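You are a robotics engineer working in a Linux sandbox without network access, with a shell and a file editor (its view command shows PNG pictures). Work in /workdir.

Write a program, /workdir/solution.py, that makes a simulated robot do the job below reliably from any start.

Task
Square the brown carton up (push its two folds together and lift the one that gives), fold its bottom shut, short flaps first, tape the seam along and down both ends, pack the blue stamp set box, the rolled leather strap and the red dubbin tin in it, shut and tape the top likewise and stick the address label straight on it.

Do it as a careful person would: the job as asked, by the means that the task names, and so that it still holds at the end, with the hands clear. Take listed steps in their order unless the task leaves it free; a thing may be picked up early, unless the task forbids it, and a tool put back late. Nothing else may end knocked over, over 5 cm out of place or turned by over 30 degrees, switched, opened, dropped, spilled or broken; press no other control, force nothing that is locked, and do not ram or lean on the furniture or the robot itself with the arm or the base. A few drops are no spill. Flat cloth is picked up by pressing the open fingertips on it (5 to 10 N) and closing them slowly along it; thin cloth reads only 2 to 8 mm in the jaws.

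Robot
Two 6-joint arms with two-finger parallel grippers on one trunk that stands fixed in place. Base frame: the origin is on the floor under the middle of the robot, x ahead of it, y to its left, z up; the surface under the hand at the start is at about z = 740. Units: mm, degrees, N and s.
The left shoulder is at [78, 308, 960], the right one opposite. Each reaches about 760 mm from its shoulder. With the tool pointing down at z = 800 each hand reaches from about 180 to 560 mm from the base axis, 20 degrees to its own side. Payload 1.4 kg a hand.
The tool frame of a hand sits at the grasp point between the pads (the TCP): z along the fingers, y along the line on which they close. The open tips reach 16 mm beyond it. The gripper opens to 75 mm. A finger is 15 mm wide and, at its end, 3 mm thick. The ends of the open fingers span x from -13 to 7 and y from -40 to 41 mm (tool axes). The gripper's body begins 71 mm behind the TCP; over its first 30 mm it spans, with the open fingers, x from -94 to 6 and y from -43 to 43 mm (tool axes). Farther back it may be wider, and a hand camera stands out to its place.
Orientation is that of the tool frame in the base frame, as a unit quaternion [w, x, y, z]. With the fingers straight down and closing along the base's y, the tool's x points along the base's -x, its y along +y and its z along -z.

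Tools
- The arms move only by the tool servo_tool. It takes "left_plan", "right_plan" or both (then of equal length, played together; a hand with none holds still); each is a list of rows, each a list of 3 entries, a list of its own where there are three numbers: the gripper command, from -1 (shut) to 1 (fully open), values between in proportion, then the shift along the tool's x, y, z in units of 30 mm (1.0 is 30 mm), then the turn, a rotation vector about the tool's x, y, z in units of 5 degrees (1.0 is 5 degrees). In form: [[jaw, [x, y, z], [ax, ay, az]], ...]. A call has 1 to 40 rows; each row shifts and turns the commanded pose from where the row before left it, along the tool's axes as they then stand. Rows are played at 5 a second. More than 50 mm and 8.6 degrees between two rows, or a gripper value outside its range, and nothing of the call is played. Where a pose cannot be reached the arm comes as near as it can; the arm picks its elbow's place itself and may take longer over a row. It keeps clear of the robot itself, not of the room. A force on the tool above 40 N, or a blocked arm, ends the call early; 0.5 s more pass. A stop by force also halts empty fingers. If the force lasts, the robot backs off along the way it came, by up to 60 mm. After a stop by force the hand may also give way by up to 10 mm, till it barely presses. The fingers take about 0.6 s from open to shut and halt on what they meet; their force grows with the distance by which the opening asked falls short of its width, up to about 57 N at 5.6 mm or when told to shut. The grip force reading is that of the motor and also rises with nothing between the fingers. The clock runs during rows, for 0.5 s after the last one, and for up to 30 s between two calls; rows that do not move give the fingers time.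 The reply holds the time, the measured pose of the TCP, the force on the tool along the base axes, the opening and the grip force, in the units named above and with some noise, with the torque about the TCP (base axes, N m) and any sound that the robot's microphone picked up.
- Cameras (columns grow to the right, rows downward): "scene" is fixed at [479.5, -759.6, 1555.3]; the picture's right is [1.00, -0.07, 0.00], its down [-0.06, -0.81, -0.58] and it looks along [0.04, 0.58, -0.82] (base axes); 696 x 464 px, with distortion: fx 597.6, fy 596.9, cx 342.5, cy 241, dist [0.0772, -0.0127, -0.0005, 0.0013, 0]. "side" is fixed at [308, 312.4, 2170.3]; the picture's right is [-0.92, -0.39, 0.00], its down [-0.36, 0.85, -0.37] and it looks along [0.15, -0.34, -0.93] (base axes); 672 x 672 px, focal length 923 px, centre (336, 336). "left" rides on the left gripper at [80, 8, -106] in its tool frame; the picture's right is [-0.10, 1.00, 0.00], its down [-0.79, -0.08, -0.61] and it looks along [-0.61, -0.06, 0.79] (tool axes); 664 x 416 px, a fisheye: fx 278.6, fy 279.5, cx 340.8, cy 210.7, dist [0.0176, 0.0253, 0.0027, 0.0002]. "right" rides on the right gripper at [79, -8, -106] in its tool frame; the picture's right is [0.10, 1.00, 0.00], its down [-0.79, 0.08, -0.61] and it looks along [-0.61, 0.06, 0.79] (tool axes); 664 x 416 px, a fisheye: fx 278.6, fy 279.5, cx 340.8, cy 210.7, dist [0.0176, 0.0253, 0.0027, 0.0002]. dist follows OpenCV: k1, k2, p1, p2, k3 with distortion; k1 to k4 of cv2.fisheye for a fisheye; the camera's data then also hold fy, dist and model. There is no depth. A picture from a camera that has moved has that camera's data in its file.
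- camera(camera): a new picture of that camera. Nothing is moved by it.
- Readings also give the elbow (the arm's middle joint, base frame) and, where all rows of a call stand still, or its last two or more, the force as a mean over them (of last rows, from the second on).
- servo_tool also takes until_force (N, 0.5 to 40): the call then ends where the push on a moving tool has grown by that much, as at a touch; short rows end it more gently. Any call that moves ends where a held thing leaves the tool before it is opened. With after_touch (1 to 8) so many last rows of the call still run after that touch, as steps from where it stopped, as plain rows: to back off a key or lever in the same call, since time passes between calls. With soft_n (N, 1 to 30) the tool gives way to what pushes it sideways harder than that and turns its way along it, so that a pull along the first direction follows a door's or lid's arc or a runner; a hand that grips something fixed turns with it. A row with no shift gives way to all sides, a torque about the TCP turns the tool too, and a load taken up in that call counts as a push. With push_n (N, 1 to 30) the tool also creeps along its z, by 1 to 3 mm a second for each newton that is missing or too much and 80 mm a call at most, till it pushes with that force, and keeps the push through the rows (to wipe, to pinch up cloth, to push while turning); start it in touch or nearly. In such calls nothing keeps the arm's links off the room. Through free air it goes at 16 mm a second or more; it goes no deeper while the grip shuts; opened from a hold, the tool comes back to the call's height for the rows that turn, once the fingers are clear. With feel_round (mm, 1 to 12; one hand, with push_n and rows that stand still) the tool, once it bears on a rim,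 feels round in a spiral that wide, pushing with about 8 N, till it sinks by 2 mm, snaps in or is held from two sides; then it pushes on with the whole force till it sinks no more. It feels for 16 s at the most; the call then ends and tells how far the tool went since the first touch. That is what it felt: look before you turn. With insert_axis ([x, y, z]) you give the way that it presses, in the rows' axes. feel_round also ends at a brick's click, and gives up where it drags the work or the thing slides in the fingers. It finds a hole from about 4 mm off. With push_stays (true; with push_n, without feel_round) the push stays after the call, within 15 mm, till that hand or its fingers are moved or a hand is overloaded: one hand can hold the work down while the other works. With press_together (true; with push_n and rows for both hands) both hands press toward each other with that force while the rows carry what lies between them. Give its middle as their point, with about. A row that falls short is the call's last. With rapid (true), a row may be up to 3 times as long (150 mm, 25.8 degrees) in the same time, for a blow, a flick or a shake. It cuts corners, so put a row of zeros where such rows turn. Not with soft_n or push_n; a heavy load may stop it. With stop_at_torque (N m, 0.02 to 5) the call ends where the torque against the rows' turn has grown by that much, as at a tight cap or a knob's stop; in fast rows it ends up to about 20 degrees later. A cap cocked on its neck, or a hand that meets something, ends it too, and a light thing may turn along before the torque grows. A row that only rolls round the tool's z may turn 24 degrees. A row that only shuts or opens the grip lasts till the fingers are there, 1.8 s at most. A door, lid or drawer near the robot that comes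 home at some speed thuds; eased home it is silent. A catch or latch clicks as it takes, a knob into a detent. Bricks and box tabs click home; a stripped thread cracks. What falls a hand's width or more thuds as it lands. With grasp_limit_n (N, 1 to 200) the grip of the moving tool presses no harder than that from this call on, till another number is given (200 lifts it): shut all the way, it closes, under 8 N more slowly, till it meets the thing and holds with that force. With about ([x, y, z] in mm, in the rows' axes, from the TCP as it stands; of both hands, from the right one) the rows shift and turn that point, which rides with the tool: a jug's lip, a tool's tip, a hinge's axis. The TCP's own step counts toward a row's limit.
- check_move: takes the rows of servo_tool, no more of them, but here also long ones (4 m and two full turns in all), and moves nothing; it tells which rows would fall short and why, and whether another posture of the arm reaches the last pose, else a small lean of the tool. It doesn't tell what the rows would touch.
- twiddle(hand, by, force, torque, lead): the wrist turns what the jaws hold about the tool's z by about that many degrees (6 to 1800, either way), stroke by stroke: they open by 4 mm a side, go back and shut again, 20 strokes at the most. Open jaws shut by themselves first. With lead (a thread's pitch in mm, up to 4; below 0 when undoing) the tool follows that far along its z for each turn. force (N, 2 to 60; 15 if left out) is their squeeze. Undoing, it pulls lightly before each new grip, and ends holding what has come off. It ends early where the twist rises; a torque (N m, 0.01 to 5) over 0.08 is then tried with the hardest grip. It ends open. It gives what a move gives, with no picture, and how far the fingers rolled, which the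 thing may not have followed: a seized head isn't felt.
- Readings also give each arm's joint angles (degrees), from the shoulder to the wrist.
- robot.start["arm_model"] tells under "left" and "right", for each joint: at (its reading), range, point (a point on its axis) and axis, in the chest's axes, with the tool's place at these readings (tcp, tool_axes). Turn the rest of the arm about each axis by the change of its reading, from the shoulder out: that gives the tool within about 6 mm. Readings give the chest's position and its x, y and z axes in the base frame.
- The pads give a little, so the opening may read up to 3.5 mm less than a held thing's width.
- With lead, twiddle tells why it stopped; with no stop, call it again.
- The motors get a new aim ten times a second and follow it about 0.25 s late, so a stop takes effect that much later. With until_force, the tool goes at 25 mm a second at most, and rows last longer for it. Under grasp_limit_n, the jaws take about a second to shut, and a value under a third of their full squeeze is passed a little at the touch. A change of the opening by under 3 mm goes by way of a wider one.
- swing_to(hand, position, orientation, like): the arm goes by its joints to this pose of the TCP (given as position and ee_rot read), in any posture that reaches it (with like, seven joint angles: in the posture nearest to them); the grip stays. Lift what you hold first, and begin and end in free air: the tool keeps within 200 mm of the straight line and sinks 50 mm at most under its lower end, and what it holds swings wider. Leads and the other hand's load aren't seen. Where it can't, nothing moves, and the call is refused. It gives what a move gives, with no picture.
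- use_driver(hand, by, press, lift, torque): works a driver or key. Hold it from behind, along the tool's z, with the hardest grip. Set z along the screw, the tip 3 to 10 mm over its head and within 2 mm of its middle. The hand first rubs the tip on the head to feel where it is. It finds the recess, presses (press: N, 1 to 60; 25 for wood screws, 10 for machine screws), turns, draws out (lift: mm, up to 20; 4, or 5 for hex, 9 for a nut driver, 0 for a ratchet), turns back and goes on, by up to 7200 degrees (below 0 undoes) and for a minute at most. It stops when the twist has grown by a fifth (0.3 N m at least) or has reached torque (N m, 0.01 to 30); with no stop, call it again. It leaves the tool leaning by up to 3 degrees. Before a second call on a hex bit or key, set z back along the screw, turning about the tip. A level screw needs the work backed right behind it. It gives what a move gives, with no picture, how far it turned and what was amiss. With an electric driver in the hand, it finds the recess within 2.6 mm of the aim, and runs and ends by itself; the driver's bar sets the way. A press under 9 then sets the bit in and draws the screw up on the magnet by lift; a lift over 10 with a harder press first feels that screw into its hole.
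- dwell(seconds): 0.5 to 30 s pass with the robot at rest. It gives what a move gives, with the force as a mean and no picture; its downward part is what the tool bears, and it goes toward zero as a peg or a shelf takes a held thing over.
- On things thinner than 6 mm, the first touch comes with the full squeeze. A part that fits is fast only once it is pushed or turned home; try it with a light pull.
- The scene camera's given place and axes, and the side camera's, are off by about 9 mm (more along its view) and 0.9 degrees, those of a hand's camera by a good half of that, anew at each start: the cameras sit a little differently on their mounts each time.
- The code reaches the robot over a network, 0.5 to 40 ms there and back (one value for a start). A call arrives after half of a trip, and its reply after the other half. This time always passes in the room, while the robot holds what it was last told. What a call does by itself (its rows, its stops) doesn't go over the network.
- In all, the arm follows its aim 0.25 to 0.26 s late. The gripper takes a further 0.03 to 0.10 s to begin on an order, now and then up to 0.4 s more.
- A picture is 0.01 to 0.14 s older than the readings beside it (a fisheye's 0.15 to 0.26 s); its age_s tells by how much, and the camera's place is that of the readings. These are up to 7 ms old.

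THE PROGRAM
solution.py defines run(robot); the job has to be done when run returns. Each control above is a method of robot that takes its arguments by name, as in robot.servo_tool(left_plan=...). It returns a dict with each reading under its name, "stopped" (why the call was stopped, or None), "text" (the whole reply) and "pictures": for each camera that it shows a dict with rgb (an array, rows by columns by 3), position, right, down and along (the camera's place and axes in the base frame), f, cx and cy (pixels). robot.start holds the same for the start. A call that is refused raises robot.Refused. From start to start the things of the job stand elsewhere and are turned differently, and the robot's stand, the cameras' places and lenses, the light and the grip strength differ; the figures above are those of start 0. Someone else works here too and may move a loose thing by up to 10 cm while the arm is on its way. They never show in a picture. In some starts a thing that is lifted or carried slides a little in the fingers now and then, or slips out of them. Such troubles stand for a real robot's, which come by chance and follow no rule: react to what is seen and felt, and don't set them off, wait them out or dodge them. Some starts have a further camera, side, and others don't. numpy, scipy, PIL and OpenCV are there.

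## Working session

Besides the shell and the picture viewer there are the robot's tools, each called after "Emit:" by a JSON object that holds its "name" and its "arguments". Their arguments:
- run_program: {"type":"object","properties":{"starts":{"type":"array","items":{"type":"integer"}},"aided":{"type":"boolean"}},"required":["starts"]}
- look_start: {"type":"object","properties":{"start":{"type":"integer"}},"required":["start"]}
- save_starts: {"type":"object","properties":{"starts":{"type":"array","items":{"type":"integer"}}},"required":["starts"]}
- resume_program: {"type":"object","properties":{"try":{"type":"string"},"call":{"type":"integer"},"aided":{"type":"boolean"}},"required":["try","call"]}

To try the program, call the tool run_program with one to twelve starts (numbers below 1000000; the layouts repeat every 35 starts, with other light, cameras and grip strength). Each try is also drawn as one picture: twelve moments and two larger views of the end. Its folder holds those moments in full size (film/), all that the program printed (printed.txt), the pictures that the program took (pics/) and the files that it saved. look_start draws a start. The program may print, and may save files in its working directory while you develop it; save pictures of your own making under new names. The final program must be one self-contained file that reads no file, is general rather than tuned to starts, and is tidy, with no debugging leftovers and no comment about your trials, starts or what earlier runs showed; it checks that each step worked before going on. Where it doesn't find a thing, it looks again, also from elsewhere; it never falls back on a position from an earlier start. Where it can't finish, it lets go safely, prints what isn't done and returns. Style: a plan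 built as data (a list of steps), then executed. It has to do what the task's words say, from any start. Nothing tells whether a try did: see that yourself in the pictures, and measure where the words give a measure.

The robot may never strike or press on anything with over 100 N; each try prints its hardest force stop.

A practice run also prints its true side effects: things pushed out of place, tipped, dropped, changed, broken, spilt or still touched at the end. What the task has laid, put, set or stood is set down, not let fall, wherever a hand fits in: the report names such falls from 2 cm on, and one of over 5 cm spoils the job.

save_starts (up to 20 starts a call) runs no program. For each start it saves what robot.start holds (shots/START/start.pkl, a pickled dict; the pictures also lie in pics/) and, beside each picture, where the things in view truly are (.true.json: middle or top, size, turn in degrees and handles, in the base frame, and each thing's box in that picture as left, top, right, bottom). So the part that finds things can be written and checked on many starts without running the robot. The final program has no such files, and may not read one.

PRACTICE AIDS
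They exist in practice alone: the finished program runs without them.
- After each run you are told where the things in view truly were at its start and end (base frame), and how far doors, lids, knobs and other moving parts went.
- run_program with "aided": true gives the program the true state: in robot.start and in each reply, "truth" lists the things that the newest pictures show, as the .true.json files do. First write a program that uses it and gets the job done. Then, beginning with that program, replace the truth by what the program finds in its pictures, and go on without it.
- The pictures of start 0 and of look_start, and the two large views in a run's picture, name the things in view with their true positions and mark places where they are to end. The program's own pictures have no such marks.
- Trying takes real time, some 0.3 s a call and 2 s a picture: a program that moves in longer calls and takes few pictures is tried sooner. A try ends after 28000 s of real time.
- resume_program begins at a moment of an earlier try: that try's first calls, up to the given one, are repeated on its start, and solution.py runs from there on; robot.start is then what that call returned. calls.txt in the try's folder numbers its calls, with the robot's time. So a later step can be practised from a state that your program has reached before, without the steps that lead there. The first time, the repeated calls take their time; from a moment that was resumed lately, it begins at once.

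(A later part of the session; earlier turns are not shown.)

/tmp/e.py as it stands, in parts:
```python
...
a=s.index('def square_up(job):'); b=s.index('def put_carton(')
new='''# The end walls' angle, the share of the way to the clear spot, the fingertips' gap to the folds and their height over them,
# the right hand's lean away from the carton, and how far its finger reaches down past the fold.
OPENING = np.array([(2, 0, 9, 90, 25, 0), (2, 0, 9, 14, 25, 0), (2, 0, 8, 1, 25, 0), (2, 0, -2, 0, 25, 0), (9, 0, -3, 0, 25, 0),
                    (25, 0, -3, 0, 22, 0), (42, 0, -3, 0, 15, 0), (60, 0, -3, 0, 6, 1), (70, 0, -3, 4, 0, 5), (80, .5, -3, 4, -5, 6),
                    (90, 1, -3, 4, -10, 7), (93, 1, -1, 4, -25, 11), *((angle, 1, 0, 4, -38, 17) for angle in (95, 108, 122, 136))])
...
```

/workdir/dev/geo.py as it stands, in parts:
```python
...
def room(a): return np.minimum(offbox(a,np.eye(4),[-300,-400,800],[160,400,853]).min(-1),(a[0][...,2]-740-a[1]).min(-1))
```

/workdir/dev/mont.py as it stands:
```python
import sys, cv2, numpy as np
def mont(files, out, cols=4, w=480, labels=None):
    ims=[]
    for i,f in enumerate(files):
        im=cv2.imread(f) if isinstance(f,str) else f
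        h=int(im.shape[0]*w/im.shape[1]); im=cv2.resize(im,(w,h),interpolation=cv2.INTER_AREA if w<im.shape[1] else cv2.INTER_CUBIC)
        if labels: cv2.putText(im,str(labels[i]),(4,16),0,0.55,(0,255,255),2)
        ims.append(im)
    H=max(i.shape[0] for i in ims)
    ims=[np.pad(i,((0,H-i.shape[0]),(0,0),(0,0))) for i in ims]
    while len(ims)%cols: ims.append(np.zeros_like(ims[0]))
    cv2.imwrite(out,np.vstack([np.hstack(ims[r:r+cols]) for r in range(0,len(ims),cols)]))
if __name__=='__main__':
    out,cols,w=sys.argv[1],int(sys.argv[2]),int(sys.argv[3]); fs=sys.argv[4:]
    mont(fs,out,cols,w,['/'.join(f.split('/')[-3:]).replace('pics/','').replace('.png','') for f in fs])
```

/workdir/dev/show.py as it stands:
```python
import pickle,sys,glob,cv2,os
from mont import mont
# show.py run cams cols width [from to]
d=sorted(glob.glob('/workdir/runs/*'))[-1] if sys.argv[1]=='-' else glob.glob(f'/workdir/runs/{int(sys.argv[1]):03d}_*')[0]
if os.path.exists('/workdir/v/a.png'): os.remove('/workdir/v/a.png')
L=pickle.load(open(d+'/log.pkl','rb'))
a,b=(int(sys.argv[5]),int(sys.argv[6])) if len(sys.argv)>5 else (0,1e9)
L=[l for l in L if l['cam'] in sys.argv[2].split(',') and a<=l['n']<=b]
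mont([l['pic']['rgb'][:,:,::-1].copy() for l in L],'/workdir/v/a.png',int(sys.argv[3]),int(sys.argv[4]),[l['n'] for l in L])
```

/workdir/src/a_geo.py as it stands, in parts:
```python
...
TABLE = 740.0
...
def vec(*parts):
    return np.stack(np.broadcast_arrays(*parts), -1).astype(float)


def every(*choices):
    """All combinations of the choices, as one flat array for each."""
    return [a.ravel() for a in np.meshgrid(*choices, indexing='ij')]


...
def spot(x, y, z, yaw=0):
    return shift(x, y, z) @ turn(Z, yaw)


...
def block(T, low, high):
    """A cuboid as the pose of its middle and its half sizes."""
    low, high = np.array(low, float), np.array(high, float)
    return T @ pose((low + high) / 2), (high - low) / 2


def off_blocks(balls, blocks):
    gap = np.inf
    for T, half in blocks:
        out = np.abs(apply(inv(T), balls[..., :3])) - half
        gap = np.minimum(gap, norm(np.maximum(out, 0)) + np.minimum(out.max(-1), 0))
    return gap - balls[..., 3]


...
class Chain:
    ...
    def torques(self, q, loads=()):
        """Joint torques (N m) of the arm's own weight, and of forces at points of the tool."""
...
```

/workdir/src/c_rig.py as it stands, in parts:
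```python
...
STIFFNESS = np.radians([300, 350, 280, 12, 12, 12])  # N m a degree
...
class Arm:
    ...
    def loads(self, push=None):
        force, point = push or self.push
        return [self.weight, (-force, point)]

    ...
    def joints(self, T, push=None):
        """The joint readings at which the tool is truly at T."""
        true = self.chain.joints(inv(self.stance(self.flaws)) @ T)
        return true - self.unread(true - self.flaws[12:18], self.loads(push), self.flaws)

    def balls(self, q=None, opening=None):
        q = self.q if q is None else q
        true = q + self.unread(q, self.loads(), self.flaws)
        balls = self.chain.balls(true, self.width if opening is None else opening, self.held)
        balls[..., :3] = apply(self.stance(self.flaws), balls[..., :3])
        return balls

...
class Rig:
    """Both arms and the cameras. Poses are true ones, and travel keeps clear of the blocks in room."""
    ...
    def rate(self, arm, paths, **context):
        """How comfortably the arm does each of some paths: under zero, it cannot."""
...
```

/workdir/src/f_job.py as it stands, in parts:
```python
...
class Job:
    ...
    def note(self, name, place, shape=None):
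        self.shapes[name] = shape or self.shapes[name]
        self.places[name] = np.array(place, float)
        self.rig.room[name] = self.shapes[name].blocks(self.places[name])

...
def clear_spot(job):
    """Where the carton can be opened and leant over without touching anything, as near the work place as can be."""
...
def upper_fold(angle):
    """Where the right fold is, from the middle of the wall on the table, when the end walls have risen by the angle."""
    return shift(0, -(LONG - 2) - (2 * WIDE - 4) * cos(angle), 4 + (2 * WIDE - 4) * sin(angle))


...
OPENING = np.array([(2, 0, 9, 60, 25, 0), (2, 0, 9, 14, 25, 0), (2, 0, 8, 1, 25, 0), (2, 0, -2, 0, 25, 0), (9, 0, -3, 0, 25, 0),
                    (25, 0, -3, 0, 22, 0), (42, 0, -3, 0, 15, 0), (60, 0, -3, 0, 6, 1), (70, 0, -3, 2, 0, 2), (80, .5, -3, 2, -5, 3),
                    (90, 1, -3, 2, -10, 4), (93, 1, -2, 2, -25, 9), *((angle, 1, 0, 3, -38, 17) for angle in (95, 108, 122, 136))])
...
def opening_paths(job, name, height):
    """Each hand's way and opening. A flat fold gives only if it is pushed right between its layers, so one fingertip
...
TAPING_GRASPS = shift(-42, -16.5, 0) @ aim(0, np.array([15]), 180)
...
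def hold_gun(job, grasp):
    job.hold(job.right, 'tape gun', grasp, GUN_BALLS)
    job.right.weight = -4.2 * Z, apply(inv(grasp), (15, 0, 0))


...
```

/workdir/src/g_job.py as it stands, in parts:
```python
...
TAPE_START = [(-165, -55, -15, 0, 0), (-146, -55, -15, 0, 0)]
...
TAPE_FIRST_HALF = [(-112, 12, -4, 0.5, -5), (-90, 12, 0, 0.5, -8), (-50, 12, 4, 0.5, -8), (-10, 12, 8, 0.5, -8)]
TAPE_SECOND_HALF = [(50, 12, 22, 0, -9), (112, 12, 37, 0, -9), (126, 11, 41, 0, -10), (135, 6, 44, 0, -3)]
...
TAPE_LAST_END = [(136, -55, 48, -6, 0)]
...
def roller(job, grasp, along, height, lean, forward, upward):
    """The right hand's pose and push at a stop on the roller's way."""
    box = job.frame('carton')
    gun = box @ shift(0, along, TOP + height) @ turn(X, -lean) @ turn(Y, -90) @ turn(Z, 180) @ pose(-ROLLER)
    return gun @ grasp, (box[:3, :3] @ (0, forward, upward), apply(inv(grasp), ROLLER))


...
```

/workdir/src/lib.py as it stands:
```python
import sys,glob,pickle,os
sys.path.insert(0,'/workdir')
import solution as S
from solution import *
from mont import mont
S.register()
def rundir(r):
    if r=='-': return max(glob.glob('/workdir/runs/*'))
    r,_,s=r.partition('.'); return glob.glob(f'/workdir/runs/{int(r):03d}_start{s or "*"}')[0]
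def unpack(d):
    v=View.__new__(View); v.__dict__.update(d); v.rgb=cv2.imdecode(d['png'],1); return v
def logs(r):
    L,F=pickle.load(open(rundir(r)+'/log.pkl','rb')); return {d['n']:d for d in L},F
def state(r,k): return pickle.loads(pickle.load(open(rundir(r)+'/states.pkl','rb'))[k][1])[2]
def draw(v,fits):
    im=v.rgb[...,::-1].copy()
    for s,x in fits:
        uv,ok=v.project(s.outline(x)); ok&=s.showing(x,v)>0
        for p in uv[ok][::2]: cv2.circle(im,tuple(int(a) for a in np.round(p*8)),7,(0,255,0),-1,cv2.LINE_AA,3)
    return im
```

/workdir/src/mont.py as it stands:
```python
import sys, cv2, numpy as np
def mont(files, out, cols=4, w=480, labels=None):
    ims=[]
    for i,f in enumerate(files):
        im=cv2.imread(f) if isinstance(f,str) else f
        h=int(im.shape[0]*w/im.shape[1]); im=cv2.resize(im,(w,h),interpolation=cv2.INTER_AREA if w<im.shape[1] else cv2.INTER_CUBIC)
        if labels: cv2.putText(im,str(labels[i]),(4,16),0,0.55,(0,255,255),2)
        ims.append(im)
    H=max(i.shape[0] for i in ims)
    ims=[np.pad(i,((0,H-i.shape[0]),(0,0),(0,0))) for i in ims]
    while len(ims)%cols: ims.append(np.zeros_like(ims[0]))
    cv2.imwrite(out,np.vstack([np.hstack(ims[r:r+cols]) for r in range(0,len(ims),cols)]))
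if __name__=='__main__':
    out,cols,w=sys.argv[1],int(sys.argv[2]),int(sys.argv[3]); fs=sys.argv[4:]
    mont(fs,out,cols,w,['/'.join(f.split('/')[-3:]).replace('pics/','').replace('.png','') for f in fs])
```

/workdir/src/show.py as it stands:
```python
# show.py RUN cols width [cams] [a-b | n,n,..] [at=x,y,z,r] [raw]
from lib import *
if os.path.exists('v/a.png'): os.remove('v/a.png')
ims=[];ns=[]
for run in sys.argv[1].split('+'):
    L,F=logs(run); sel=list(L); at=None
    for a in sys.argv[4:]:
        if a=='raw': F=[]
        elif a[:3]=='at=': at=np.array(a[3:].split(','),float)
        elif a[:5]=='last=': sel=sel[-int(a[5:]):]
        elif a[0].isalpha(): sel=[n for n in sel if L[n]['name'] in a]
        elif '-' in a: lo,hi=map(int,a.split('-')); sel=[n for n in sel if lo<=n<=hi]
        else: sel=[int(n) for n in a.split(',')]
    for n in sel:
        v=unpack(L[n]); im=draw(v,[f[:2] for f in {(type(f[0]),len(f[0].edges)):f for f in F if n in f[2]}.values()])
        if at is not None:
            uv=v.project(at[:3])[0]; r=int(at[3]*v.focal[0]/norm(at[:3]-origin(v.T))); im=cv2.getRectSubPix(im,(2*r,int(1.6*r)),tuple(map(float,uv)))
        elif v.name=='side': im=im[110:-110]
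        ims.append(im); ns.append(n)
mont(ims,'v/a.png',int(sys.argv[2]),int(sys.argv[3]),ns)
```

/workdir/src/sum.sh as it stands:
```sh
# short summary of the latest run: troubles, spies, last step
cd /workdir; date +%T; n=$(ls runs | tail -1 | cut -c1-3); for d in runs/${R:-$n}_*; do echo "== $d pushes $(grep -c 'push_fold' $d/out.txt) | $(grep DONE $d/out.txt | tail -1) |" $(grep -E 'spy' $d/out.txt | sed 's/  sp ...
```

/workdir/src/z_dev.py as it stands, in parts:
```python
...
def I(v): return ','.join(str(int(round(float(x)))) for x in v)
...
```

Emit:
{"name": "run_program", "arguments": {"starts": [19,28,9,2], "aided": true}}

```text
start 19: the program ran to its end; ended at 991 s after 687 calls; force stops 0; side effects: none; picture: runs/074_start19/film.png
truly, at the start (base frame, mm): brown carton middle [527.0, -202.0, 742.0], turned -107.0 degrees; blue stamp set box middle [514.0, 73.0, 762.0], turned -83.0 degrees; brown carton inside top [484.0, -189.0, 828.0], turned -107.0 degrees; rolled leather strap middle [421.0, 104.0, 760.0], turned -83.0 degrees; red dubbin tin middle [432.0, 19.0, 764.0], turned -83.0 degrees; address label middle [624.0, 72.0, 815.0], turned -92.0 degrees; brown carton back bottom flap middle [386.0, -336.0, 752.0], turned to 0.0 degrees (shut 90.0, open 0.0); brown carton front bottom flap middle [437.0, -174.0, 742.0], turned to 0.0 degrees (shut 90.0, open 0.0); brown carton left bottom flap middle [451.0, -142.0, 749.0], turned to 0.0 degrees (shut 90.0, open 0.0); brown carton right bottom flap middle [380.0, -371.0, 745.0], turned to -0.0 degrees (shut 90.0, open 0.0); brown carton back wall middle [476.0, -364.0, 752.0], turned to 178.0 degrees (shut 90.0, open 0.0); brown carton left wall middle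 [537.0, -169.0, 749.0], turned to 2.0 degrees (shut 90.0, open 0.0); brown carton back top flap middle [566.0, -392.0, 752.0], turned to 0.0 degrees (shut 90.0, open 0.0); brown carton front top flap middle [616.0, -230.0, 742.0], turned to 0.0 degrees (shut 90.0, open 0.0); brown carton left top flap middle [623.0, -196.0, 749.0], turned to 0.0 degrees (shut 90.0, open 0.0); prize tray middle [468.0, 67.0, 746.0], turned -83.0 degrees
truly, at the end (base frame, mm): brown carton middle [527.0, -170.0, 792.0], turned -64.0 degrees; address label middle [489.0, -187.0, 845.0], turned -154.0 degrees; brown carton back top flap middle [410.0, -228.0, 843.0], turned to 89.9 degrees (shut 90.0, open 0.0); brown carton back wall middle [371.0, -247.0, 792.0], turned to 90.6 degrees (shut 90.0, open 0.0); brown carton right top flap middle [483.0, -279.0, 839.0], turned to 90.0 degrees (shut 90.0, open 0.0); brown carton right wall middle [502.0, -318.0, 792.0], turned to 89.4 degrees (shut 90.0, open 0.0); brown carton front top flap middle [488.0, -189.0, 843.0], turned to 90.3 degrees (shut 90.0, open 0.0); brown carton left top flap middle [415.0, -138.0, 839.0], turned to 90.0 degrees (shut 90.0, open 0.0); brown carton left wall middle [396.0, -99.0, 792.0], turned to 89.4 degrees (shut 90.0, open 0.0); red tape gun middle [586.0, -599.0, 769.0], turned 6.0 degrees; prize tray middle [468.0, 67.0, 746.0], turned -83.0 degrees
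truly, parts that move: brown carton back bottom flap turns from 90 (shut) to 0 (open) degrees: 0 at the start, 0 to 90.3 on the way, 90 at the end; brown carton front bottom flap turns from 90 (shut) to 0 (open) degrees: 0 at the start, 0 to 90.3 on the way, 90 at the end; brown carton left bottom flap turns from 90 (shut) to 0 (open) degrees: 0 at the start, 0 to 92.3 on the way, 89.7 at the end; brown carton right bottom flap turns from 90 (shut) to 0 (open) degrees: -0 at the start, -0 to 101.4 on the way, 89.7 at the end; brown carton back wall turns from 90 (shut) to 0 (open) degrees: 178 at the start, 45 to 178 on the way, 90.6 at the end; brown carton left wall turns from 90 (shut) to 0 (open) degrees: 2 at the start, 2 to 135 on the way, 89.4 at the end; brown carton back top flap turns from 90 (shut) to 0 (open) degrees: 0 at the start, -3.2 to 90.3 on the way, 89.9 at the end; brown carton front top flap turns from 90 (shut) to 0 (open) degrees: 0 at the start, -8.3 to 90.3 on the way, 90.3 at the end

start 28: the program ran to its end; ended at 438 s after 313 calls; force stops 5, the hardest at 43 N; side effects: none; picture: runs/074_start28/film.png
truly, at the start (base frame, mm): brown carton middle [420.0, -227.0, 742.0], turned -79.0 degrees; blue stamp set box middle [415.0, 21.0, 762.0], turned -85.0 degrees; brown carton inside top [376.0, -236.0, 828.0], turned -79.0 degrees; rolled leather strap middle [324.0, 56.0, 760.0], turned -85.0 degrees; red dubbin tin middle [332.0, -30.0, 764.0], turned -85.0 degrees; address label middle [560.0, 1.0, 815.0], turned -106.0 degrees; brown carton left bottom flap middle [325.0, -210.0, 749.0], turned to 0.0 degrees (shut 90.0, open 0.0); brown carton front bottom flap middle [328.0, -245.0, 742.0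], turned to 0.0 degrees (shut 90.0, open 0.0); brown carton left wall middle [413.0, -193.0, 749.0], turned to 2.0 degrees (shut 90.0, open 0.0); brown carton left top flap middle [501.0, -175.0, 749.0], turned to 0.0 degrees (shut 90.0, open 0.0); brown carton back bottom flap middle [360.0, -412.0, 752.0], turned to 0.0 degrees (shut 90.0, open 0.0); prize tray middle [369.0, 17.0, 746.0], turned -85.0 degrees; brown carton front top flap middle [512.0, -209.0, 742.0], turned to 0.0 degrees (shut 90.0, open 0.0); brown carton back wall middle [452.0, -394.0, 752.0], turned to 178.0 degrees (shut 90.0, open 0.0); brown carton right bottom flap middle [371.0, -446.0, 745.0], turned to -0.0 degrees (shut 90.0, open 0.0); brown carton right wall middle [459.0, -429.0, 745.0], turned to 2.0 degrees (shut 90.0, open 0.0)
truly, at the end (base frame, mm): brown carton middle [392.0, -320.0, 876.0], turned -61.0 degrees; blue stamp set box middle [415.0, 21.0, 762.0], turned -85.0 degrees; brown carton inside top [468.0, -279.0, 921.0], turned -61.0 degrees; rolled leather strap middle [324.0, 56.0, 760.0], turned -85.0 degrees; red dubbin tin middle [332.0, -30.0, 764.0], turned -85.0 degrees; address label middle [560.0, 1.0, 815.0], turned -106.0 degrees; brown carton front bottom flap middle [392.0, -320.0, 970.0], turned to 0.7 degrees (shut 90.0, open 0.0); brown carton right bottom flap middle [528.0, -389.0, 966.0], turned to 1.4 degrees (shut 90.0, open 0.0); brown carton front top flap middle [393.0, -320.0, 783.0], turned to 0.9 degrees (shut 90.0, open 0.0); brown carton right wall middle [529.0, -390.0, 876.0], turned to 86.7 degrees (shut 90.0, open 0.0); red tape gun middle [407.0, -563.0, 769.0], turned 45.0 degrees; brown carton left bottom flap middle [413.0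, -177.0, 966.0], turned to 1.5 degrees (shut 90.0, open 0.0); brown carton left wall middle [412.0, -176.0, 876.0], turned to 86.7 degrees (shut 90.0, open 0.0); brown carton right top flap middle [529.0, -390.0, 787.0], turned to -0.0 degrees (shut 90.0, open 0.0); brown carton back bottom flap middle [544.0, -248.0, 970.0], turned to 6.9 degrees (shut 90.0, open 0.0); brown carton back wall middle [549.0, -246.0, 876.0], turned to 93.3 degrees (shut 90.0, open 0.0)
truly, parts that move: brown carton left bottom flap turns from 90 (shut) to 0 (open) degrees: 0 at the start, -3.1 to 2.4 on the way, 1.5 at the end; brown carton front bottom flap turns from 90 (shut) to 0 (open) degrees: 0 at the start, 0 to 0.7 on the way, 0.7 at the end; brown carton left wall turns from 90 (shut) to 0 (open) degrees: 2 at the start, 2 to 135 on the way, 86.7 at the end; brown carton left top flap turns from 90 (shut) to 0 (open) degrees: 0 at the start, 0 to 0 on the way, 0 at the end; brown carton back bottom flap turns from 90 (shut) to 0 (open) degrees: 0 at the start, 0 to 21.3 on the way, 6.9 at the end; brown carton front top flap turns from 90 (shut) to 0 (open) degrees: 0 at the start, -0.4 to 1.3 on the way, 0.9 at the end; brown carton back wall turns from 90 (shut) to 0 (open) degrees: 178 at the start, 45 to 178 on the way, 93.3 at the end; brown carton right bottom flap turns from 90 (shut) to 0 (open) degrees: -0 at the start, -0 to 2.6 on the way, 1.4 at the end

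start 9: the program ran to its end; ended at 893 s after 629 calls; force stops 0; side effects: none; picture: runs/074_start9/film.png
truly, at the start (base frame, mm): brown carton middle [419.0, -134.0, 742.0], turned -85.0 degrees; blue stamp set box middle [420.0, 111.0, 762.0], turned -90.0 degrees; brown carton inside top [374.0, -138.0, 828.0], turned -85.0 degrees; rolled leather strap middle [332.0, 154.0, 760.0], turned -90.0 degrees; red dubbin tin middle [332.0, 68.0, 764.0], turned -90.0 degrees; address label middle [580.0, 79.0, 815.0], turned -87.0 degrees; prize tray middle [374.0, 111.0, 746.0], turned -90.0 degrees; brown carton front bottom flap middle [325.0, -143.0, 742.0], turned to 0.0 degrees (shut 90.0, open 0.0); brown carton left bottom flap middle [326.0, -108.0, 749.0], turned to 0.0 degrees (shut 90.0, open 0.0); brown carton back bottom flap middle [341.0, -312.0, 752.0], turned to 0.0 degrees (shut 90.0, open 0.0); brown carton left wall middle [416.0, -99.0, 749.0], turned to 2.0 degrees (shut 90.0, open 0.0); brown carton back wall middle [434.0, -304.0, 752.0], turned to 178.0 degrees (shut 90.0, open 0.0); brown carton right bottom flap middle [348.0, -347.0, 745.0], turned to -0.0 degrees (shut 90.0, open 0.0); brown carton right wall middle [437.0, -339.0, 745.0], turned to 2.0 degrees (shut 90.0, open 0.0); brown carton front top flap middle [512.0, -126.0, 742.0], turned to 0.0 degrees (shut 90.0, open 0.0); brown carton left top flap middle [505.0, -91.0, 749.0], turned to 0.0 degrees (shut 90.0, open 0.0)
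truly, at the end (base frame, mm): brown carton middle [528.0, -165.0, 792.0], turned -63.0 degrees; address label middle [491.0, -184.0, 845.0], turned -155.0 degrees; brown carton back top flap middle [413.0, -226.0, 843.0], turned to 90.0 degrees (shut 90.0, open 0.0); brown carton back wall middle [374.0, -245.0, 792.0], turned to 90.5 degrees (shut 90.0, open 0.0); brown carton right top flap middle [487.0, -276.0, 839.0], turned to 90.0 degrees (shut 90.0, open 0.0); brown carton right wall middle [506.0, -314.0, 792.0], turned to 89.5 degrees (shut 90.0, open 0.0); red tape gun middle [492.0, -563.0, 769.0], turned 11.0 degrees; brown carton front top flap middle [490.0, -185.0, 843.0], turned to 90.3 degrees (shut 90.0, open 0.0); brown carton left top flap middle [416.0, -135.0, 839.0], turned to 90.0 degrees (shut 90.0, open 0.0); prize tray middle [374.0, 111.0, 746.0], turned -90.0 degrees; brown carton left wall middle [396.0, -97.0, 792.0], turned to 89.5 degrees (shut 90.0, open 0.0)
truly, parts that move: brown carton front bottom flap turns from 90 (shut) to 0 (open) degrees: 0 at the start, 0 to 90.3 on the way, 90 at the end; brown carton left bottom flap turns from 90 (shut) to 0 (open) degrees: 0 at the start, 0 to 91.5 on the way, 89.7 at the end; brown carton back bottom flap turns from 90 (shut) to 0 (open) degrees: 0 at the start, 0 to 90.3 on the way, 90 at the end; brown carton left wall turns from 90 (shut) to 0 (open) degrees: 2 at the start, 2 to 135 on the way, 89.5 at the end; brown carton back wall turns from 90 (shut) to 0 (open) degrees: 178 at the start, 45 to 178 on the way, 90.5 at the end; brown carton right bottom flap turns from 90 (shut) to 0 (open) degrees: -0 at the start, -0 to 102.2 on the way, 89.7 at the end; brown carton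 right wall turns from 90 (shut) to 0 (open) degrees: 2 at the start, 2 to 135 on the way, 89.5 at the end; brown carton front top flap turns from 90 (shut) to 0 (open) degrees: 0 at the start, -6.6 to 90.3 on the way, 90.3 at the end

start 2: the program ran to its end; ended at 927 s after 659 calls; force stops 0; side effects: none; picture: runs/074_start2/film.png
truly, at the start (base frame, mm): brown carton middle [387.0, -133.0, 742.0], turned -70.0 degrees; blue stamp set box middle [369.0, 128.0, 762.0], turned -89.0 degrees; brown carton inside top [345.0, -148.0, 828.0], turned -70.0 degrees; rolled leather strap middle [280.0, 169.0, 760.0], turned -89.0 degrees; red dubbin tin middle [282.0, 83.0, 764.0], turned -89.0 degrees; address label middle [488.0, 91.0, 815.0], turned -84.0 degrees; brown carton left bottom flap middle [290.0, -130.0, 749.0], turned to 0.0 degrees (shut 90.0, open 0.0); brown carton front bottom flap middle [298.0, -165.0, 742.0], turned to 0.0 degrees (shut 90.0, open 0.0); brown carton left wall middle [375.0, -100.0, 749.0], turned to 2.0 degrees (shut 90.0, open 0.0); brown carton back bottom flap middle [356.0, -324.0, 752.0], turned to 0.0 degrees (shut 90.0, open 0.0); brown carton left top flap middle [459.0, -69.0, 749.0], turned to 0.0 degrees (shut 90.0, open 0.0); brown carton back wall middle [444.0, -292.0, 752.0], turned to 178.0 degrees (shut 90.0, open 0.0); brown carton front top flap middle [475.0, -101.0, 742.0], turned to 0.0 degrees (shut 90.0, open 0.0); brown carton right bottom flap middle [372.0, -356.0, 745.0], turned to -0.0 degrees (shut 90.0, open 0.0); brown carton right wall middle [456.0, -326.0, 745.0], turned to 2.0 degrees (shut 90.0, open 0.0); brown carton back top flap middle [533.0, -261.0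, 752.0], turned to 0.0 degrees (shut 90.0, open 0.0)
truly, at the end (base frame, mm): brown carton middle [533.0, -169.0, 792.0], turned -63.0 degrees; address label middle [497.0, -188.0, 845.0], turned -151.0 degrees; red tape gun middle [421.0, -512.0, 769.0], turned -6.0 degrees; brown carton back wall middle [380.0, -251.0, 792.0], turned to 90.6 degrees (shut 90.0, open 0.0); brown carton back top flap middle [418.0, -231.0, 843.0], turned to 89.9 degrees (shut 90.0, open 0.0); brown carton right top flap middle [492.0, -280.0, 839.0], turned to 90.0 degrees (shut 90.0, open 0.0); brown carton right wall middle [512.0, -318.0, 792.0], turned to 89.4 degrees (shut 90.0, open 0.0); brown carton front top flap middle [495.0, -189.0, 843.0], turned to 90.3 degrees (shut 90.0, open 0.0); prize tray middle [323.0, 127.0, 746.0], turned -89.0 degrees; brown carton left top flap middle [420.0, -140.0, 839.0], turned to 90.0 degrees (shut 90.0, open 0.0); brown carton left wall middle [400.0, -102.0, 792.0], turned to 89.3 degrees (shut 90.0, open 0.0); label feeder middle [514.0, 94.0, 777.0], turned -84.0 degrees
truly, parts that move: brown carton left bottom flap turns from 90 (shut) to 0 (open) degrees: 0 at the start, 0 to 94.1 on the way, 89.7 at the end; brown carton front bottom flap turns from 90 (shut) to 0 (open) degrees: 0 at the start, 0 to 90.3 on the way, 90 at the end; brown carton left wall turns from 90 (shut) to 0 (open) degrees: 2 at the start, 2 to 135 on the way, 89.3 at the end; brown carton back bottom flap turns from 90 (shut) to 0 (open) degrees: 0 at the start, 0 to 90.3 on the way, 90 at the end; brown carton left top flap turns from 90 (shut) to 0 (open) degrees: 0 at the start, -3.4 to 95.4 on the way, 90 at the end; brown carton back wall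 turns from 90 (shut) to 0 (open) degrees: 178 at the start, 45 to 178 on the way, 90.6 at the end; brown carton front top flap turns from 90 (shut) to 0 (open) degrees: 0 at the start, -4.2 to 90.3 on the way, 90.3 at the end; brown carton right bottom flap turns from 90 (shut) to 0 (open) degrees: -0 at the start, -0 to 101.3 on the way, 89.7 at the end
```

```bash
cd /workdir; sh src/sum.sh
```

```text
03:48:16
== runs/074_start19 pushes 2 | DONE 19 take the hands clear call 687 t=991 | rips 12 0; tape 1,1,1,1,1,1 1,1,1,1,1,1; p 165; p 72; p 82; rips 11 0; tape 1,1,1,1,1,1 1,1,1,1,1,1; label 0.96 -2,1,1,0,0,0;
262:Could not tape the top: the tape gun is caught.
== runs/074_start2 pushes 2 | DONE 19 take the hands clear call 659 t=927 | rips 13 0; tape 1,1,1,1,1,1 1,1,1,1,1,1; p 172; p 79; p 87; rips 12 0; tape 1,1,1,1,1,1 1,1,1,1,1,1; label 0.97 1,2,1,0,0,1;
57:    159 STOP stopped in row 3 (left hand): the held thing left the tool; the commanded pose is now the measured one
146:Could not pack the stamp set box: the left hand cannot reach.
== runs/074_start28 pushes 2 | DONE 3 stand the carton bottom up call 129 t=189 |
52:    150 STOP stopped in row 2 (left hand): the force on the tool passed its limit at 43 N (the readings are from after the stop); the commanded pos
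53:Could not fold the bottom shut: the move was stopped: stopped in row 2 (left hand): the force on the tool passed its limit at 43 N (the readings ar
56:  see 163 carton 471,-265,26,0,-3,7,1,-2 ev 33 NO | 382,-310,876 y-66 t90 babf=7
71:    200 STOP stopped in row 3 (left hand): the force on the tool passed its limit at 40 N (the readings are from after the stop); the commanded pos
73:Could not fold the bottom shut: the move was stopped: stopped in row 3 (left hand): the force on the tool passed its limit at 40 N (the readings ar
81:    226 STOP stopped in row 3 (left hand): the force on the tool passed its limit at 41 N (the readings are from after the stop); the commanded pos
83:Could not fold the bottom shut: the move was stopped: stopped in row 3 (left hand): the force on the tool passed its limit at 41 N (the readings ar
100:    276 STOP stopped in row 3 (left hand): the force on the tool passed its limit at 40 N (the readings are from after the stop); the commanded po
== runs/074_start9 pushes 2 | DONE 19 take the hands clear call 629 t=893 | rips 12 0; tape 1,1,1,1,1,1 1,1,1,1,1,1; p 165; p 70; p 85; rips 12 0; tape 1,1,1,1,1,1 1,1,1,1,1,1; label 0.97 -2,2,1,0,0,-2;
218:    442 STOP stopped in row 6 (left hand): the held thing left the tool; the commanded pose is now the measured one
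```

```bash
cd /workdir; sed -n 40,72p runs/074_start28/out.txt | cut -c1-130; echo; sed -n 236,275p runs/074_start19/out.txt | cut -c1-110; echo; sed -n 138,158p runs/074_start2/out.txt | cut -c1-110;  python3 src/show.py 74.28 3 520 scene,left,side 140-175
```

```text
    118 carry_car l e5,0,-2,0,-2,0 F-7,16,-1 w75/0 r e-2,4,0,1,0,1 F2,-13,0 w74/0
    119 carry_car l e-3,2,-1,1,1,0 F-9,16,4 w75/0 r e-1,7,7,1,-1,1 F6,-13,10 w74/0
    120 carry_car l e0,0,-2,0,0,0 F2,-2,0 w75/0 r e-2,3,2,0,0,1 F-2,1,0 w74/0
    121 carry_car l e1,1,-1,0,0,0 F2,-3,-1 w75/0 r e0,2,1,0,0,1 F-4,2,0 w74/0
  see 128 carton 471,-244,28,-1,-6,2,0,4 ev 15 56  | 391,-282,876 y-62 t90 babf=7 lw=91
DONE 3 stand the carton bottom up call 129 t=189
  see 136 carton 471,-245,28,-1,-6,-1,0,4 ev 54  | 391,-282,876 y-62 t90 babf=7 lw=91
  see 143 carton 471,-240,27,-3,-5,1,1,1 ev 52  | 391,-282,876 y-62 t90 babf=7 lw=91
    144 press l e0,2,0,0,-1,0 F-3,3,-1 w75/0 r e-1,1,0,0,1,0 F2,-1,-1 w0/38
    146 press l e0,0,1,0,0,0 F-2,3,0 w75/0 r e1,1,1,1,0,0 F4,-2,0 w0/39
    147 press l e-4,1,1,0,2,-1 F-9,16,6 w75/0 r e16,-15,2,-4,-4,-1 F6,-10,1 w0/38
    149 press l e-10,-1,4,-1,3,-3 F-15,31,14 w75/1 r e33,-31,8,-8,-9,-2 F13,-22,11 w0/38
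    150 STOP stopped in row 2 (left hand): the force on the tool passed its limit at 43 N (the readings are from after the stop); 
Could not fold the bottom shut: the move was stopped: stopped in row 2 (left hand): the force on the tool passed its limit at 43 N
    152 withdraw r e-4,5,-3,1,2,0 F-1,1,-2 w0/38
    155 withdraw l e0,-3,-2,0,0,0 F-1,0,-2 w75/0
  see 163 carton 471,-265,26,0,-3,7,1,-2 ev 33 NO | 382,-310,876 y-66 t90 babf=7
  see 163 carton 464,-278,23,-3,-2,1,3,2 ev 58  | 382,-310,876 y-66 t90 babf=7
  see 170 carton 466,-274,23,-2,-4,3,1,4 ev 55  | 382,-310,876 y-66 t90 babf=7
    173 carry_car l e0,0,-2,0,-1,0 F-1,1,1 w75/0 r e-10,10,-5,1,2,0 F3,-2,1 w75/0
    175 carry_car l e0,0,-2,0,0,0 F-2,3,2 w75/0 r e1,1,0,0,0,0 F3,-4,1 w75/0
    176 carry_car l e-1,-2,0,0,0,0 F-5,12,1 w75/0 r e0,3,0,0,0,0 F5,-11,-2 w74/0
    177 carry_car l e0,-2,1,0,0,-1 F-4,9,-1 w75/0 r e-2,2,-3,0,0,1 F7,-13,-2 w73/0
    178 carry_car l e-4,-2,0,0,1,-1 F-6,13,3 w75/1 r e-3,4,-2,0,0,1 F7,-14,0 w74/0
    179 carry_car l e-1,-1,-2,0,1,0 F0,-1,-1 w75/0 r e-4,5,-3,1,1,0 F-3,2,0 w75/0
    180 carry_car l e-1,0,-3,0,1,1 F2,-1,-1 w75/0 r e-7,6,-5,0,1,0 F-3,3,0 w75/0
  see 187 carton 470,-241,28,-2,-3,1,1,3 ev 53  | 391,-279,876 y-61 t90 babf=7
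  see 194 carton 471,-240,28,-2,-4,1,2,2 ev 54  | 391,-279,876 y-61 t90 babf=7
    195 press l e1,0,-3,0,-1,0 F-3,2,1 w75/0 r e-5,6,-4,1,2,1 F1,-1,1 w0/37
    197 press l e0,1,-1,0,1,0 F-2,3,0 w75/0 r e-1,3,0,1,1,0 F2,-2,1 w0/37
    198 press l e-4,2,-1,0,2,0 F-11,18,7 w75/0 r e15,-13,1,-4,-4,-1 F9,-13,3 w0/37
    200 STOP stopped in row 3 (left hand): the force on the tool passed its limit at 40 N (the readings are from after the stop); 
    200 press l e0,0,0,0,0,0 F-2,4,2 w75/0 r e0,0,0,0,0,0 F1,-5,3 w0/36

  see 476 tape gun 407,-565,41 ev 88,99 
    477 take_gun r e0,0,1,0,1,0 F0,0,1 w60/0
    480 take_gun r e-1,-1,-3,0,0,0 F0,-1,2 w22/50
    481 take_gun r eR-2,1,-2 F0,0,-6 w22/49
  held 484 [-1.3 -0.8  0.9  0.  -0.   0. ]
    485 press r eR0,5,2 F5,-3,-5 w22/50
    486 settle r eR0,1,1 F4,-3,-5 w22/50
    487 press r eR2,-1,-2 F7,-7,-4 w22/50
    488 heard snap, rip
    488 press r eR0,-1,-2 F5,-5,-7 w22/50
    489 press r eR-1,0,-1 F6,-5,-6 w22/50
    490 press r eR0,7,4 F4,-2,-3 w22/51
    491 press r eR1,-3,1 F4,-3,-3 w22/50
    492 settle r eR0,-2,-2 F6,-3,-3 w22/50
    493 settle r eR3,-8,3 F-2,2,-6 w22/50
    494 press r eR0,1,3 F4,-3,-3 w22/50
    495 settle r eR0,-1,0 F3,-2,-3 w22/50
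    496 press r eR-1,1,-1 F2,-2,4 w22/50
    497 press r eR-2,-2,-1 F2,-2,4 w22/50
    498 press r eR0,-3,-2 F2,-2,4 w22/50
    499 press r eR-4,2,-2 F2,-1,3 w22/50
    500 tape_seam l e-3,4,-3,1,0,1 F-4,2,0 w0/34
    501 tape_seam l e-12,5,-2,0,4,-1 F-2,7,22 w0/34
    502 press r eR-6,-2,-3 F3,-1,4 w22/50
    503 press r eR-9,-1,-4 F0,-1,4 w22/50
    504 press r eR-36,15,-40 F-1,-1,-4 w22/51
Could not tape the top: the tape gun is caught.
    506 withdraw r eR2,0,7 F1,0,-5 w22/50
    507 heard snap
    509 lay_gun r eR0,-1,1 F1,0,-3 w22/50
    510 lay_gun r e4,0,1,0,-1,-1 F-1,3,0 w60/0
    511 lay_gun r e1,2,1,1,0,-1 F0,0,-1 w60/0
    514 withdraw l e-2,0,1,0,0,0 F0,-1,-1 w0/35
  see 522 carton 493,-272,38,0,58,92,46,84 ev 46  | 565,-219,792 y-53 t90
    525 hold_flap l e1,0,1,0,1,1 F0,0,0 w75/0
    526 hold_flap l e-1,-1,0,-1,0,1 F0,0,17 w75/0
  see 531 carton 493,-274,37,-2,90,89,89,89 ev 59  | 565,-219,792 y-53 t90
  see 536 tape gun 410,-566,39 ev 88,98 
    537 take_gun r e-2,0,0,0,1,0 F0,0,2 w60/0
    540 take_gun r e1,-3,1,0,0,0 F2,-2,3 w22/50

    298 carry_car l e4,-2,1,0,-2,0 F-5,15,0 w75/0 r e-4,-1,-4,-1,1,0 F1,-12,0 w74/0
    299 carry_car l e-3,6,-4,2,1,0 F-8,14,3 w75/0 r e-5,4,0,2,1,1 F6,-13,11 w74/0
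    300 carry_car l e-1,3,-3,0,0,0 F1,-1,-2 w75/0 r e-3,-2,-1,0,1,1 F-4,2,1 w75/0
    301 carry_car l e-1,2,-4,1,1,1 F2,-3,-2 w75/0 r e0,-4,-5,-1,0,1 F-4,2,0 w75/0
  see 308 carton 468,-271,27,-1,1,1,1,0 ev 34 67  | 546,-232,792 y-63 t90 lw=87
DONE 7 stand the carton upright call 309 t=446
  see 315 stamp set box 366,129,0 ev 55,97 
    315 pick l e-2,3,0,0,1,0 F1,1,0 w70/0
Could not pack the stamp set box: the left hand cannot reach.
    317 withdraw r e2,-3,-2,-1,1,0 F-2,1,-1 w75/0
    320 withdraw l e-1,1,0,0,0,1 F0,0,-1 w70/0
  see 327 stamp set box 368,126,2 ev 36,96 
    328 pick l e-3,6,2,2,1,0 F1,-1,-1 w70/0
    330 pick l e-3,0,-1,-1,0,0 F0,0,1 w70/0
    332 pick l e1,-4,-1,-1,0,-1 F-2,1,0 w50/19
    333 pick l e-1,-1,-1,0,0,0 F0,0,-5 w50/19
    336 set_down l e-2,5,1,1,0,1 F0,0,-2 w50/20
    338 feel_down l e0,-1,0,0,0,1 F-1,0,-2 w50/19
    339 feel_down l e-1,-2,-1,0,0,1 F0,0,-2 w50/20
    340 feel_down l e0,-2,-2,0,0,1 F-1,1,-1 w50/19
    341 feel_down l e0,-2,-2,0,0,1 F-1,0,-1 w50/19
```

View /workdir/v/a.png

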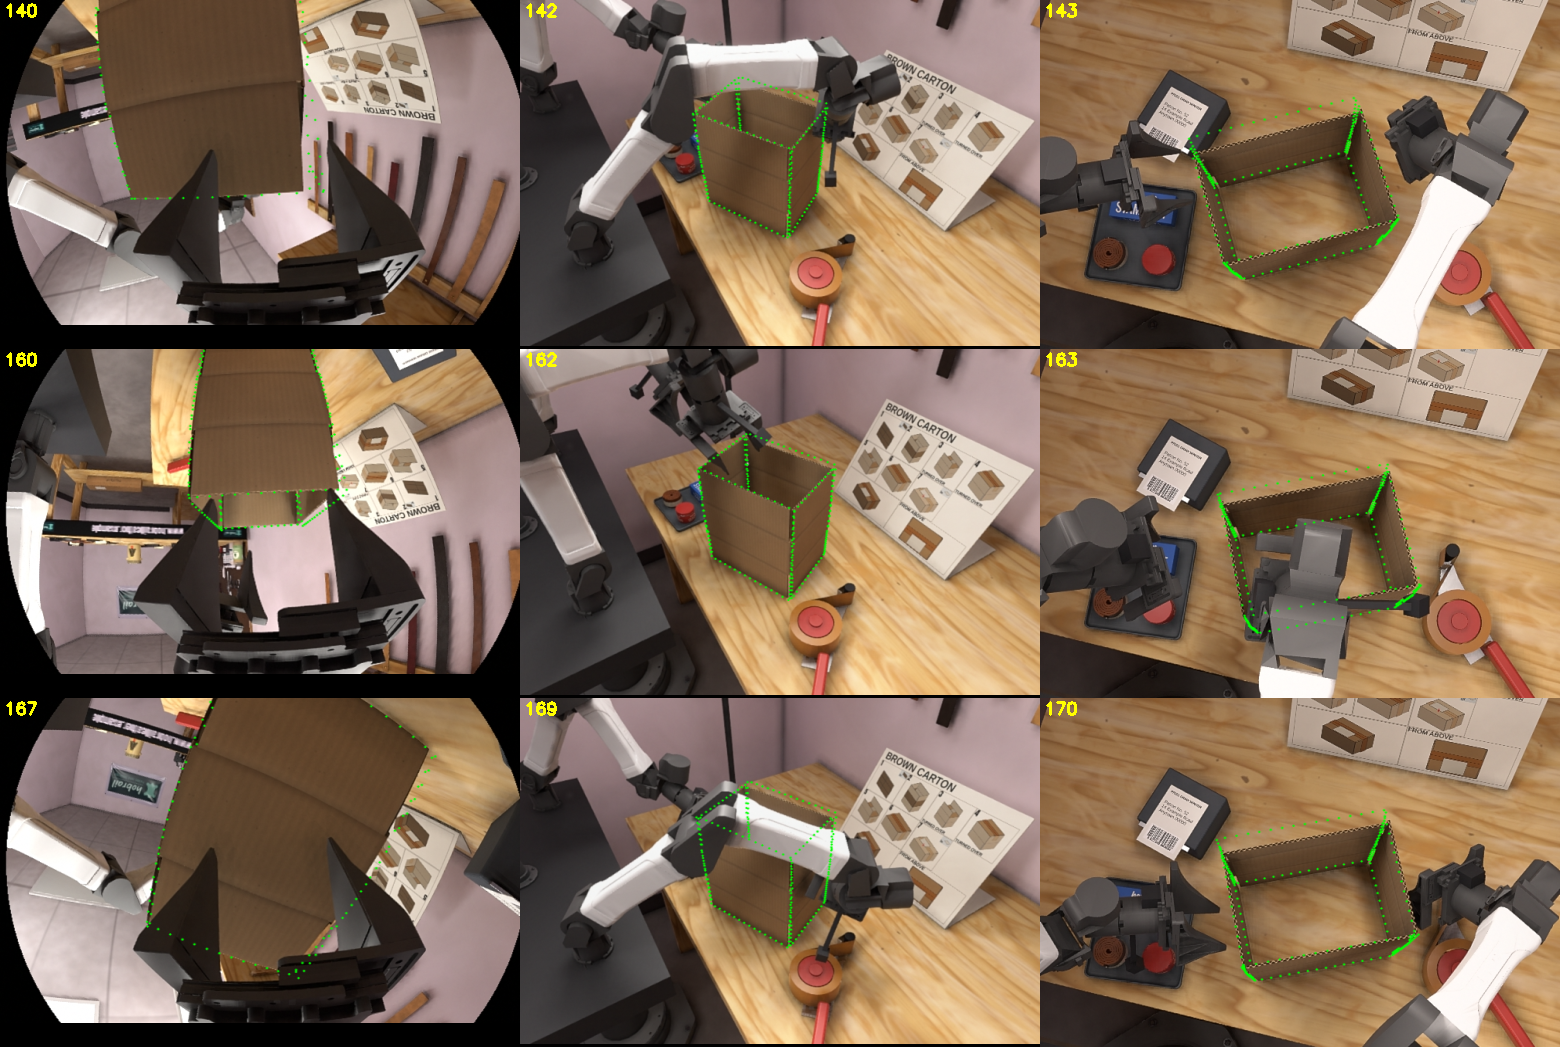

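```bash
cd /workdir; sed -n 9,39p runs/074_start28/out.txt | cut -c1-120 | grep -vE "_gun"; python3 - <<'E'
import sys; sys.path.insert(0,'src')
from lib import *
job=state('74.19',12); job.note('carton',np.r_[493,-272,38,0,90,90,90,90]); r=job.right; hold_gun(job,TAPING_GRASPS[0])
print(r.chain.limits)
for s in TAPE_START[1:]+TAPE_FIRST_HALF[::3]+TAPE_SECOND_HALF+TAPE_LAST_END:
    T,p=roller(job,TAPING_GRASPS[0],*s); q=r.joints(T,p); print(s,I(q),'give',I(r.chain.torques(q,r.loads(p))[1]/STIFFNESS))
E
python3 src/show.py 74.28 3 520 scene,right,side 76-82; grep -n "" runs/074_start19/calls.txt | sed -n 504,505p | cut -c1-200
```

```text
  see 56 flat carton 428,-234,10 ev 53,69 
    57 push_fold l e-1,1,-1,0,0,0 F-2,1,0 w0/37 r e-2,4,0,1,0,0 F-1,0,2 w21/0
    59 push_fold l e0,1,0,0,0,-1 F-3,2,1 w0/36 r e2,-1,0,0,-1,0 F0,0,1 w21/0
    61 go l e-3,-1,-1,0,0,0 F-2,2,2 w0/36 r e2,-3,1,-1,-1,0 F3,-6,5 w22/1
    62 go l e-2,-2,-1,0,0,0 F-6,18,10 w0/37 r e-1,0,0,0,1,-1 F6,-22,1 w20/0
    63 go l e-3,0,-1,0,1,0 F-5,18,10 w0/36 r e-3,1,0,0,1,-1 F4,-22,1 w20/0
    64 go l e-3,1,-1,0,1,0 F-2,8,9 w0/36 r e-2,0,2,0,1,0 F1,-8,2 w21/0
    65 go l e-3,2,-2,0,1,0 F0,5,8 w0/36 r e4,4,4,1,-1,1 F2,-6,2 w21/0
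    66 go l e-3,2,-2,0,1,0 F-1,6,7 w0/37 r e5,4,4,1,-1,1 F2,-4,1 w22/0
    67 go l e-4,4,-6,1,1,0 F0,-1,-3 w0/36 r e4,0,9,-1,-1,0 F0,-2,9 w21/0
    68 lean_over r e3,0,9,-2,-1,0 F0,-1,12 w21/0
    69 lean_over l e1,0,1,0,0,0 F0,-1,0 w0/36
    70 lean_over r e2,-2,10,-1,-2,-1 F3,-8,15 w20/0
    72 lean_over r e0,-2,5,-1,-1,-1 F-3,1,3 w21/0
    73 lean_over r e1,1,3,0,0,0 F1,0,-2 w21/0
  see 80 carton 442,-297,20,-1,6,0,2,0 ev 62  | 439,-295,742 y-70 t0 babf=7
DONE 1 square the carton up call 81 t=126
  see 86 tape gun 498,-599,-9 ev 81,98 
    93 settle r eR0,2,1 F2,-1,-4 w22/50
DONE 2 lay the tape gun ready call 97 t=145
  see 104 carton 443,-297,20,-1,7,0,2,2 ev 68  | 439,-295,742 y-70 t0 babf=7
  see 111 carton 441,-294,20,-2,8,2,-4,2 ev 62  | 439,-295,742 y-70 t0 babf=7
    114 carry_car l e1,1,1,-1,0,0 F-1,2,1 w75/0 r e-1,1,0,0,0,0 F3,-3,-1 w75/0
    116 carry_car l e-1,-1,-1,0,0,0 F-2,3,1 w75/0 r e2,-2,0,0,0,0 F2,-3,0 w75/0
    117 carry_car l e-1,-2,0,0,0,0 F-6,13,0 w75/0 r e2,0,0,-1,0,0 F6,-14,-1 w74/0
[[-148.  -88.  -88.  -88.  -88. -118.]
 [ 173.  118.   85.   88.   88.  118.]]
(-146, -55, -15, 0, 0) -29,52,-31,16,67,-22 give 0,0,0,2,-2,0
(-112, 12, -4, 0.5, -5) -25,29,-9,10,61,-25 give 0,0,0,0,0,1
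(-10, 12, 8, 0.5, -8) -12,-1,30,-8,46,-25 give 0,0,0,-3,0,0
(50, 12, 22, 0, -9) 7,-20,49,-15,25,-30 give 0,0,0,-6,0,-1
(112, 12, 37, 0, -9) 38,-27,60,-22,-8,-36 give 0,0,0,-5,-1,-3
(126, 11, 41, 0, -10) 46,-25,62,-26,-17,-38 give 0,0,-1,-6,-1,-4
(135, 6, 44, 0, -3) 51,-22,63,-31,-23,-40 give 0,0,0,1,0,0
(136, -55, 48, -6, 0) 56,-3,72,-60,-29,-43 give 0,0,0,2,6,7
504:504 708.0 s servo_tool
505:505 709.5 s dwell
```

View /workdir/v/a.png

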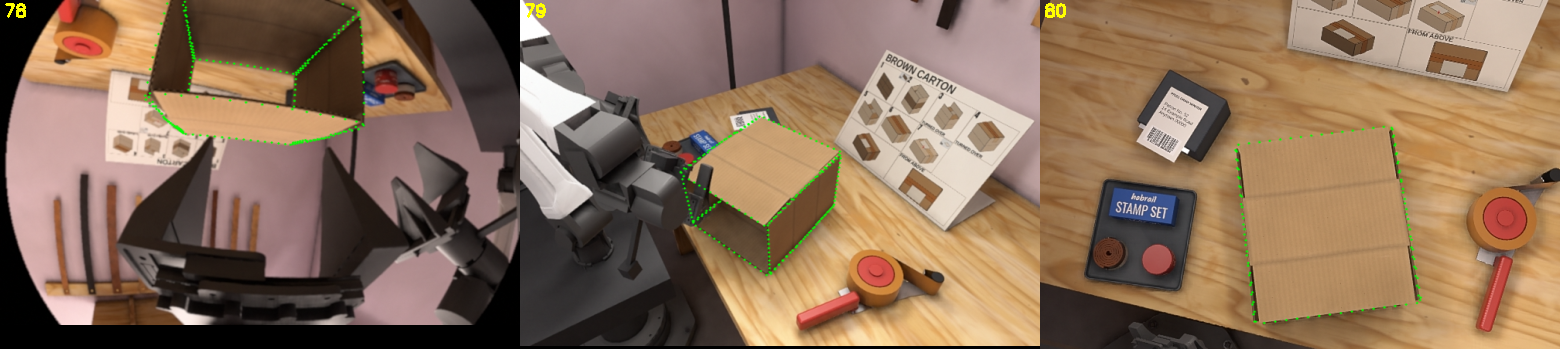

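```bash
cd /workdir; cat > /tmp/t.py <<'E'
import sys; sys.path.insert(0,'src')
from lib import *
for r in ('74.28','74.2','74.9','74.19','72.8','72.7','72.23','66.17'):
    job=state(r,1); L,F=logs(r); f=[f for f in F if len(f[1])==3 and f[0].marks and f[0].marks[0][0]=='card'][-1]
    job.note('flat carton',f[1]); job.rig.room.pop('carton'); job.places.pop('carton')
    ch=Rig.choose; got={}
    def c2(s,arm,paths,cost,**c):
        k=ch(s,arm,paths,cost,**c); got[arm.name]=(k,paths,s.rate(arm,paths,**c),c); return k
    Rig.choose=c2; ways,op=opening_paths(job,'flat carton',0); Rig.choose=ch
    opts=vec(*every((0, -6, 7, -11), (12, 22, 32, 42, 50), (0, 15, 30, -15, -30)))
    start=f[1]; x,y,yaw=(start+np.outer(OPENING[:,1],clear_spot(job)-start)).T
    fl=[block(spot(x,y,TABLE,yaw)@upper_fold(OPENING[:,0]),(-137,0,-4),(-55,240,4))]
    k,paths,e,c=got['right']; a=job.right; g=off_blocks(a.balls(a.joints(paths),op[a]),fl)
    ok=np.minimum(e,g.min((1,2))); b=ok.argmax()
    print(r,I(start),I(clear_spot(job)),'opt',I(opts[k]),'ease',round(e[k]),'flap gap',I(g[k].min(-1)[8:]),'ball',g[k].min(0).argmin(),'| best',I(opts[b]),round(e[b]),round(g[b].min()))
E
python3 /tmp/t.py
```

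```text
Traceback (most recent call last):
  File "/tmp/t.py", line 5, in <module>
    job.note('flat carton',f[1]); job.rig.room.pop('carton'); job.places.pop('carton')
                                  ~~~~~~~~~~~~~~~~^^^^^^^^^^
KeyError: 'carton'
```

```bash
cd /workdir; sed -i "s/; job.rig.room.pop('carton'); job.places.pop('carton')//" /tmp/t.py; python3 /tmp/t.py
```

```text
74.28 428,-234,10 430,-274,20 opt 0,50,30 ease 19 flap gap -4,-10,-17,-24,-7,-7,-7,-7 ball 25 | best -11,32,15 1 0
74.2 385,-128,20 430,-208,20 opt -6,12,-30 ease 2 flap gap 43,43,43,42,38,39,39,39 ball 4 | best -11,12,-30 4 41
74.9 414,-136,7 430,-236,20 opt 0,42,0 ease 25 flap gap 18,17,17,12,7,7,7,7 ball 25 | best -6,22,-15 25 27
74.19 523,-199,-17 480,-239,3 opt 0,12,0 ease 25 flap gap 55,55,55,55,51,51,51,51 ball 4 | best 0,12,0 25 51
72.8 475,-90,1 455,-210,20 opt 0,22,0 ease 23 flap gap 54,53,52,48,42,42,42,42 ball 20 | best -6,12,-15 25 35
72.7 478,-118,19 478,-238,20 opt 0,32,30 ease 21 flap gap 41,35,28,6,-15,-15,-15,-15 ball 25 | best -11,22,15 14 18
72.23 523,-78,-6 480,-178,14 opt 0,12,0 ease 4 flap gap 55,55,55,55,51,51,51,51 ball 4 | best -11,32,-15 11 17
66.17 437,-233,3 437,-273,20 opt 0,50,15 ease 20 flap gap -2,-5,-8,-17,-18,-18,-18,-18 ball 25 | best -11,42,-15 9 16
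```

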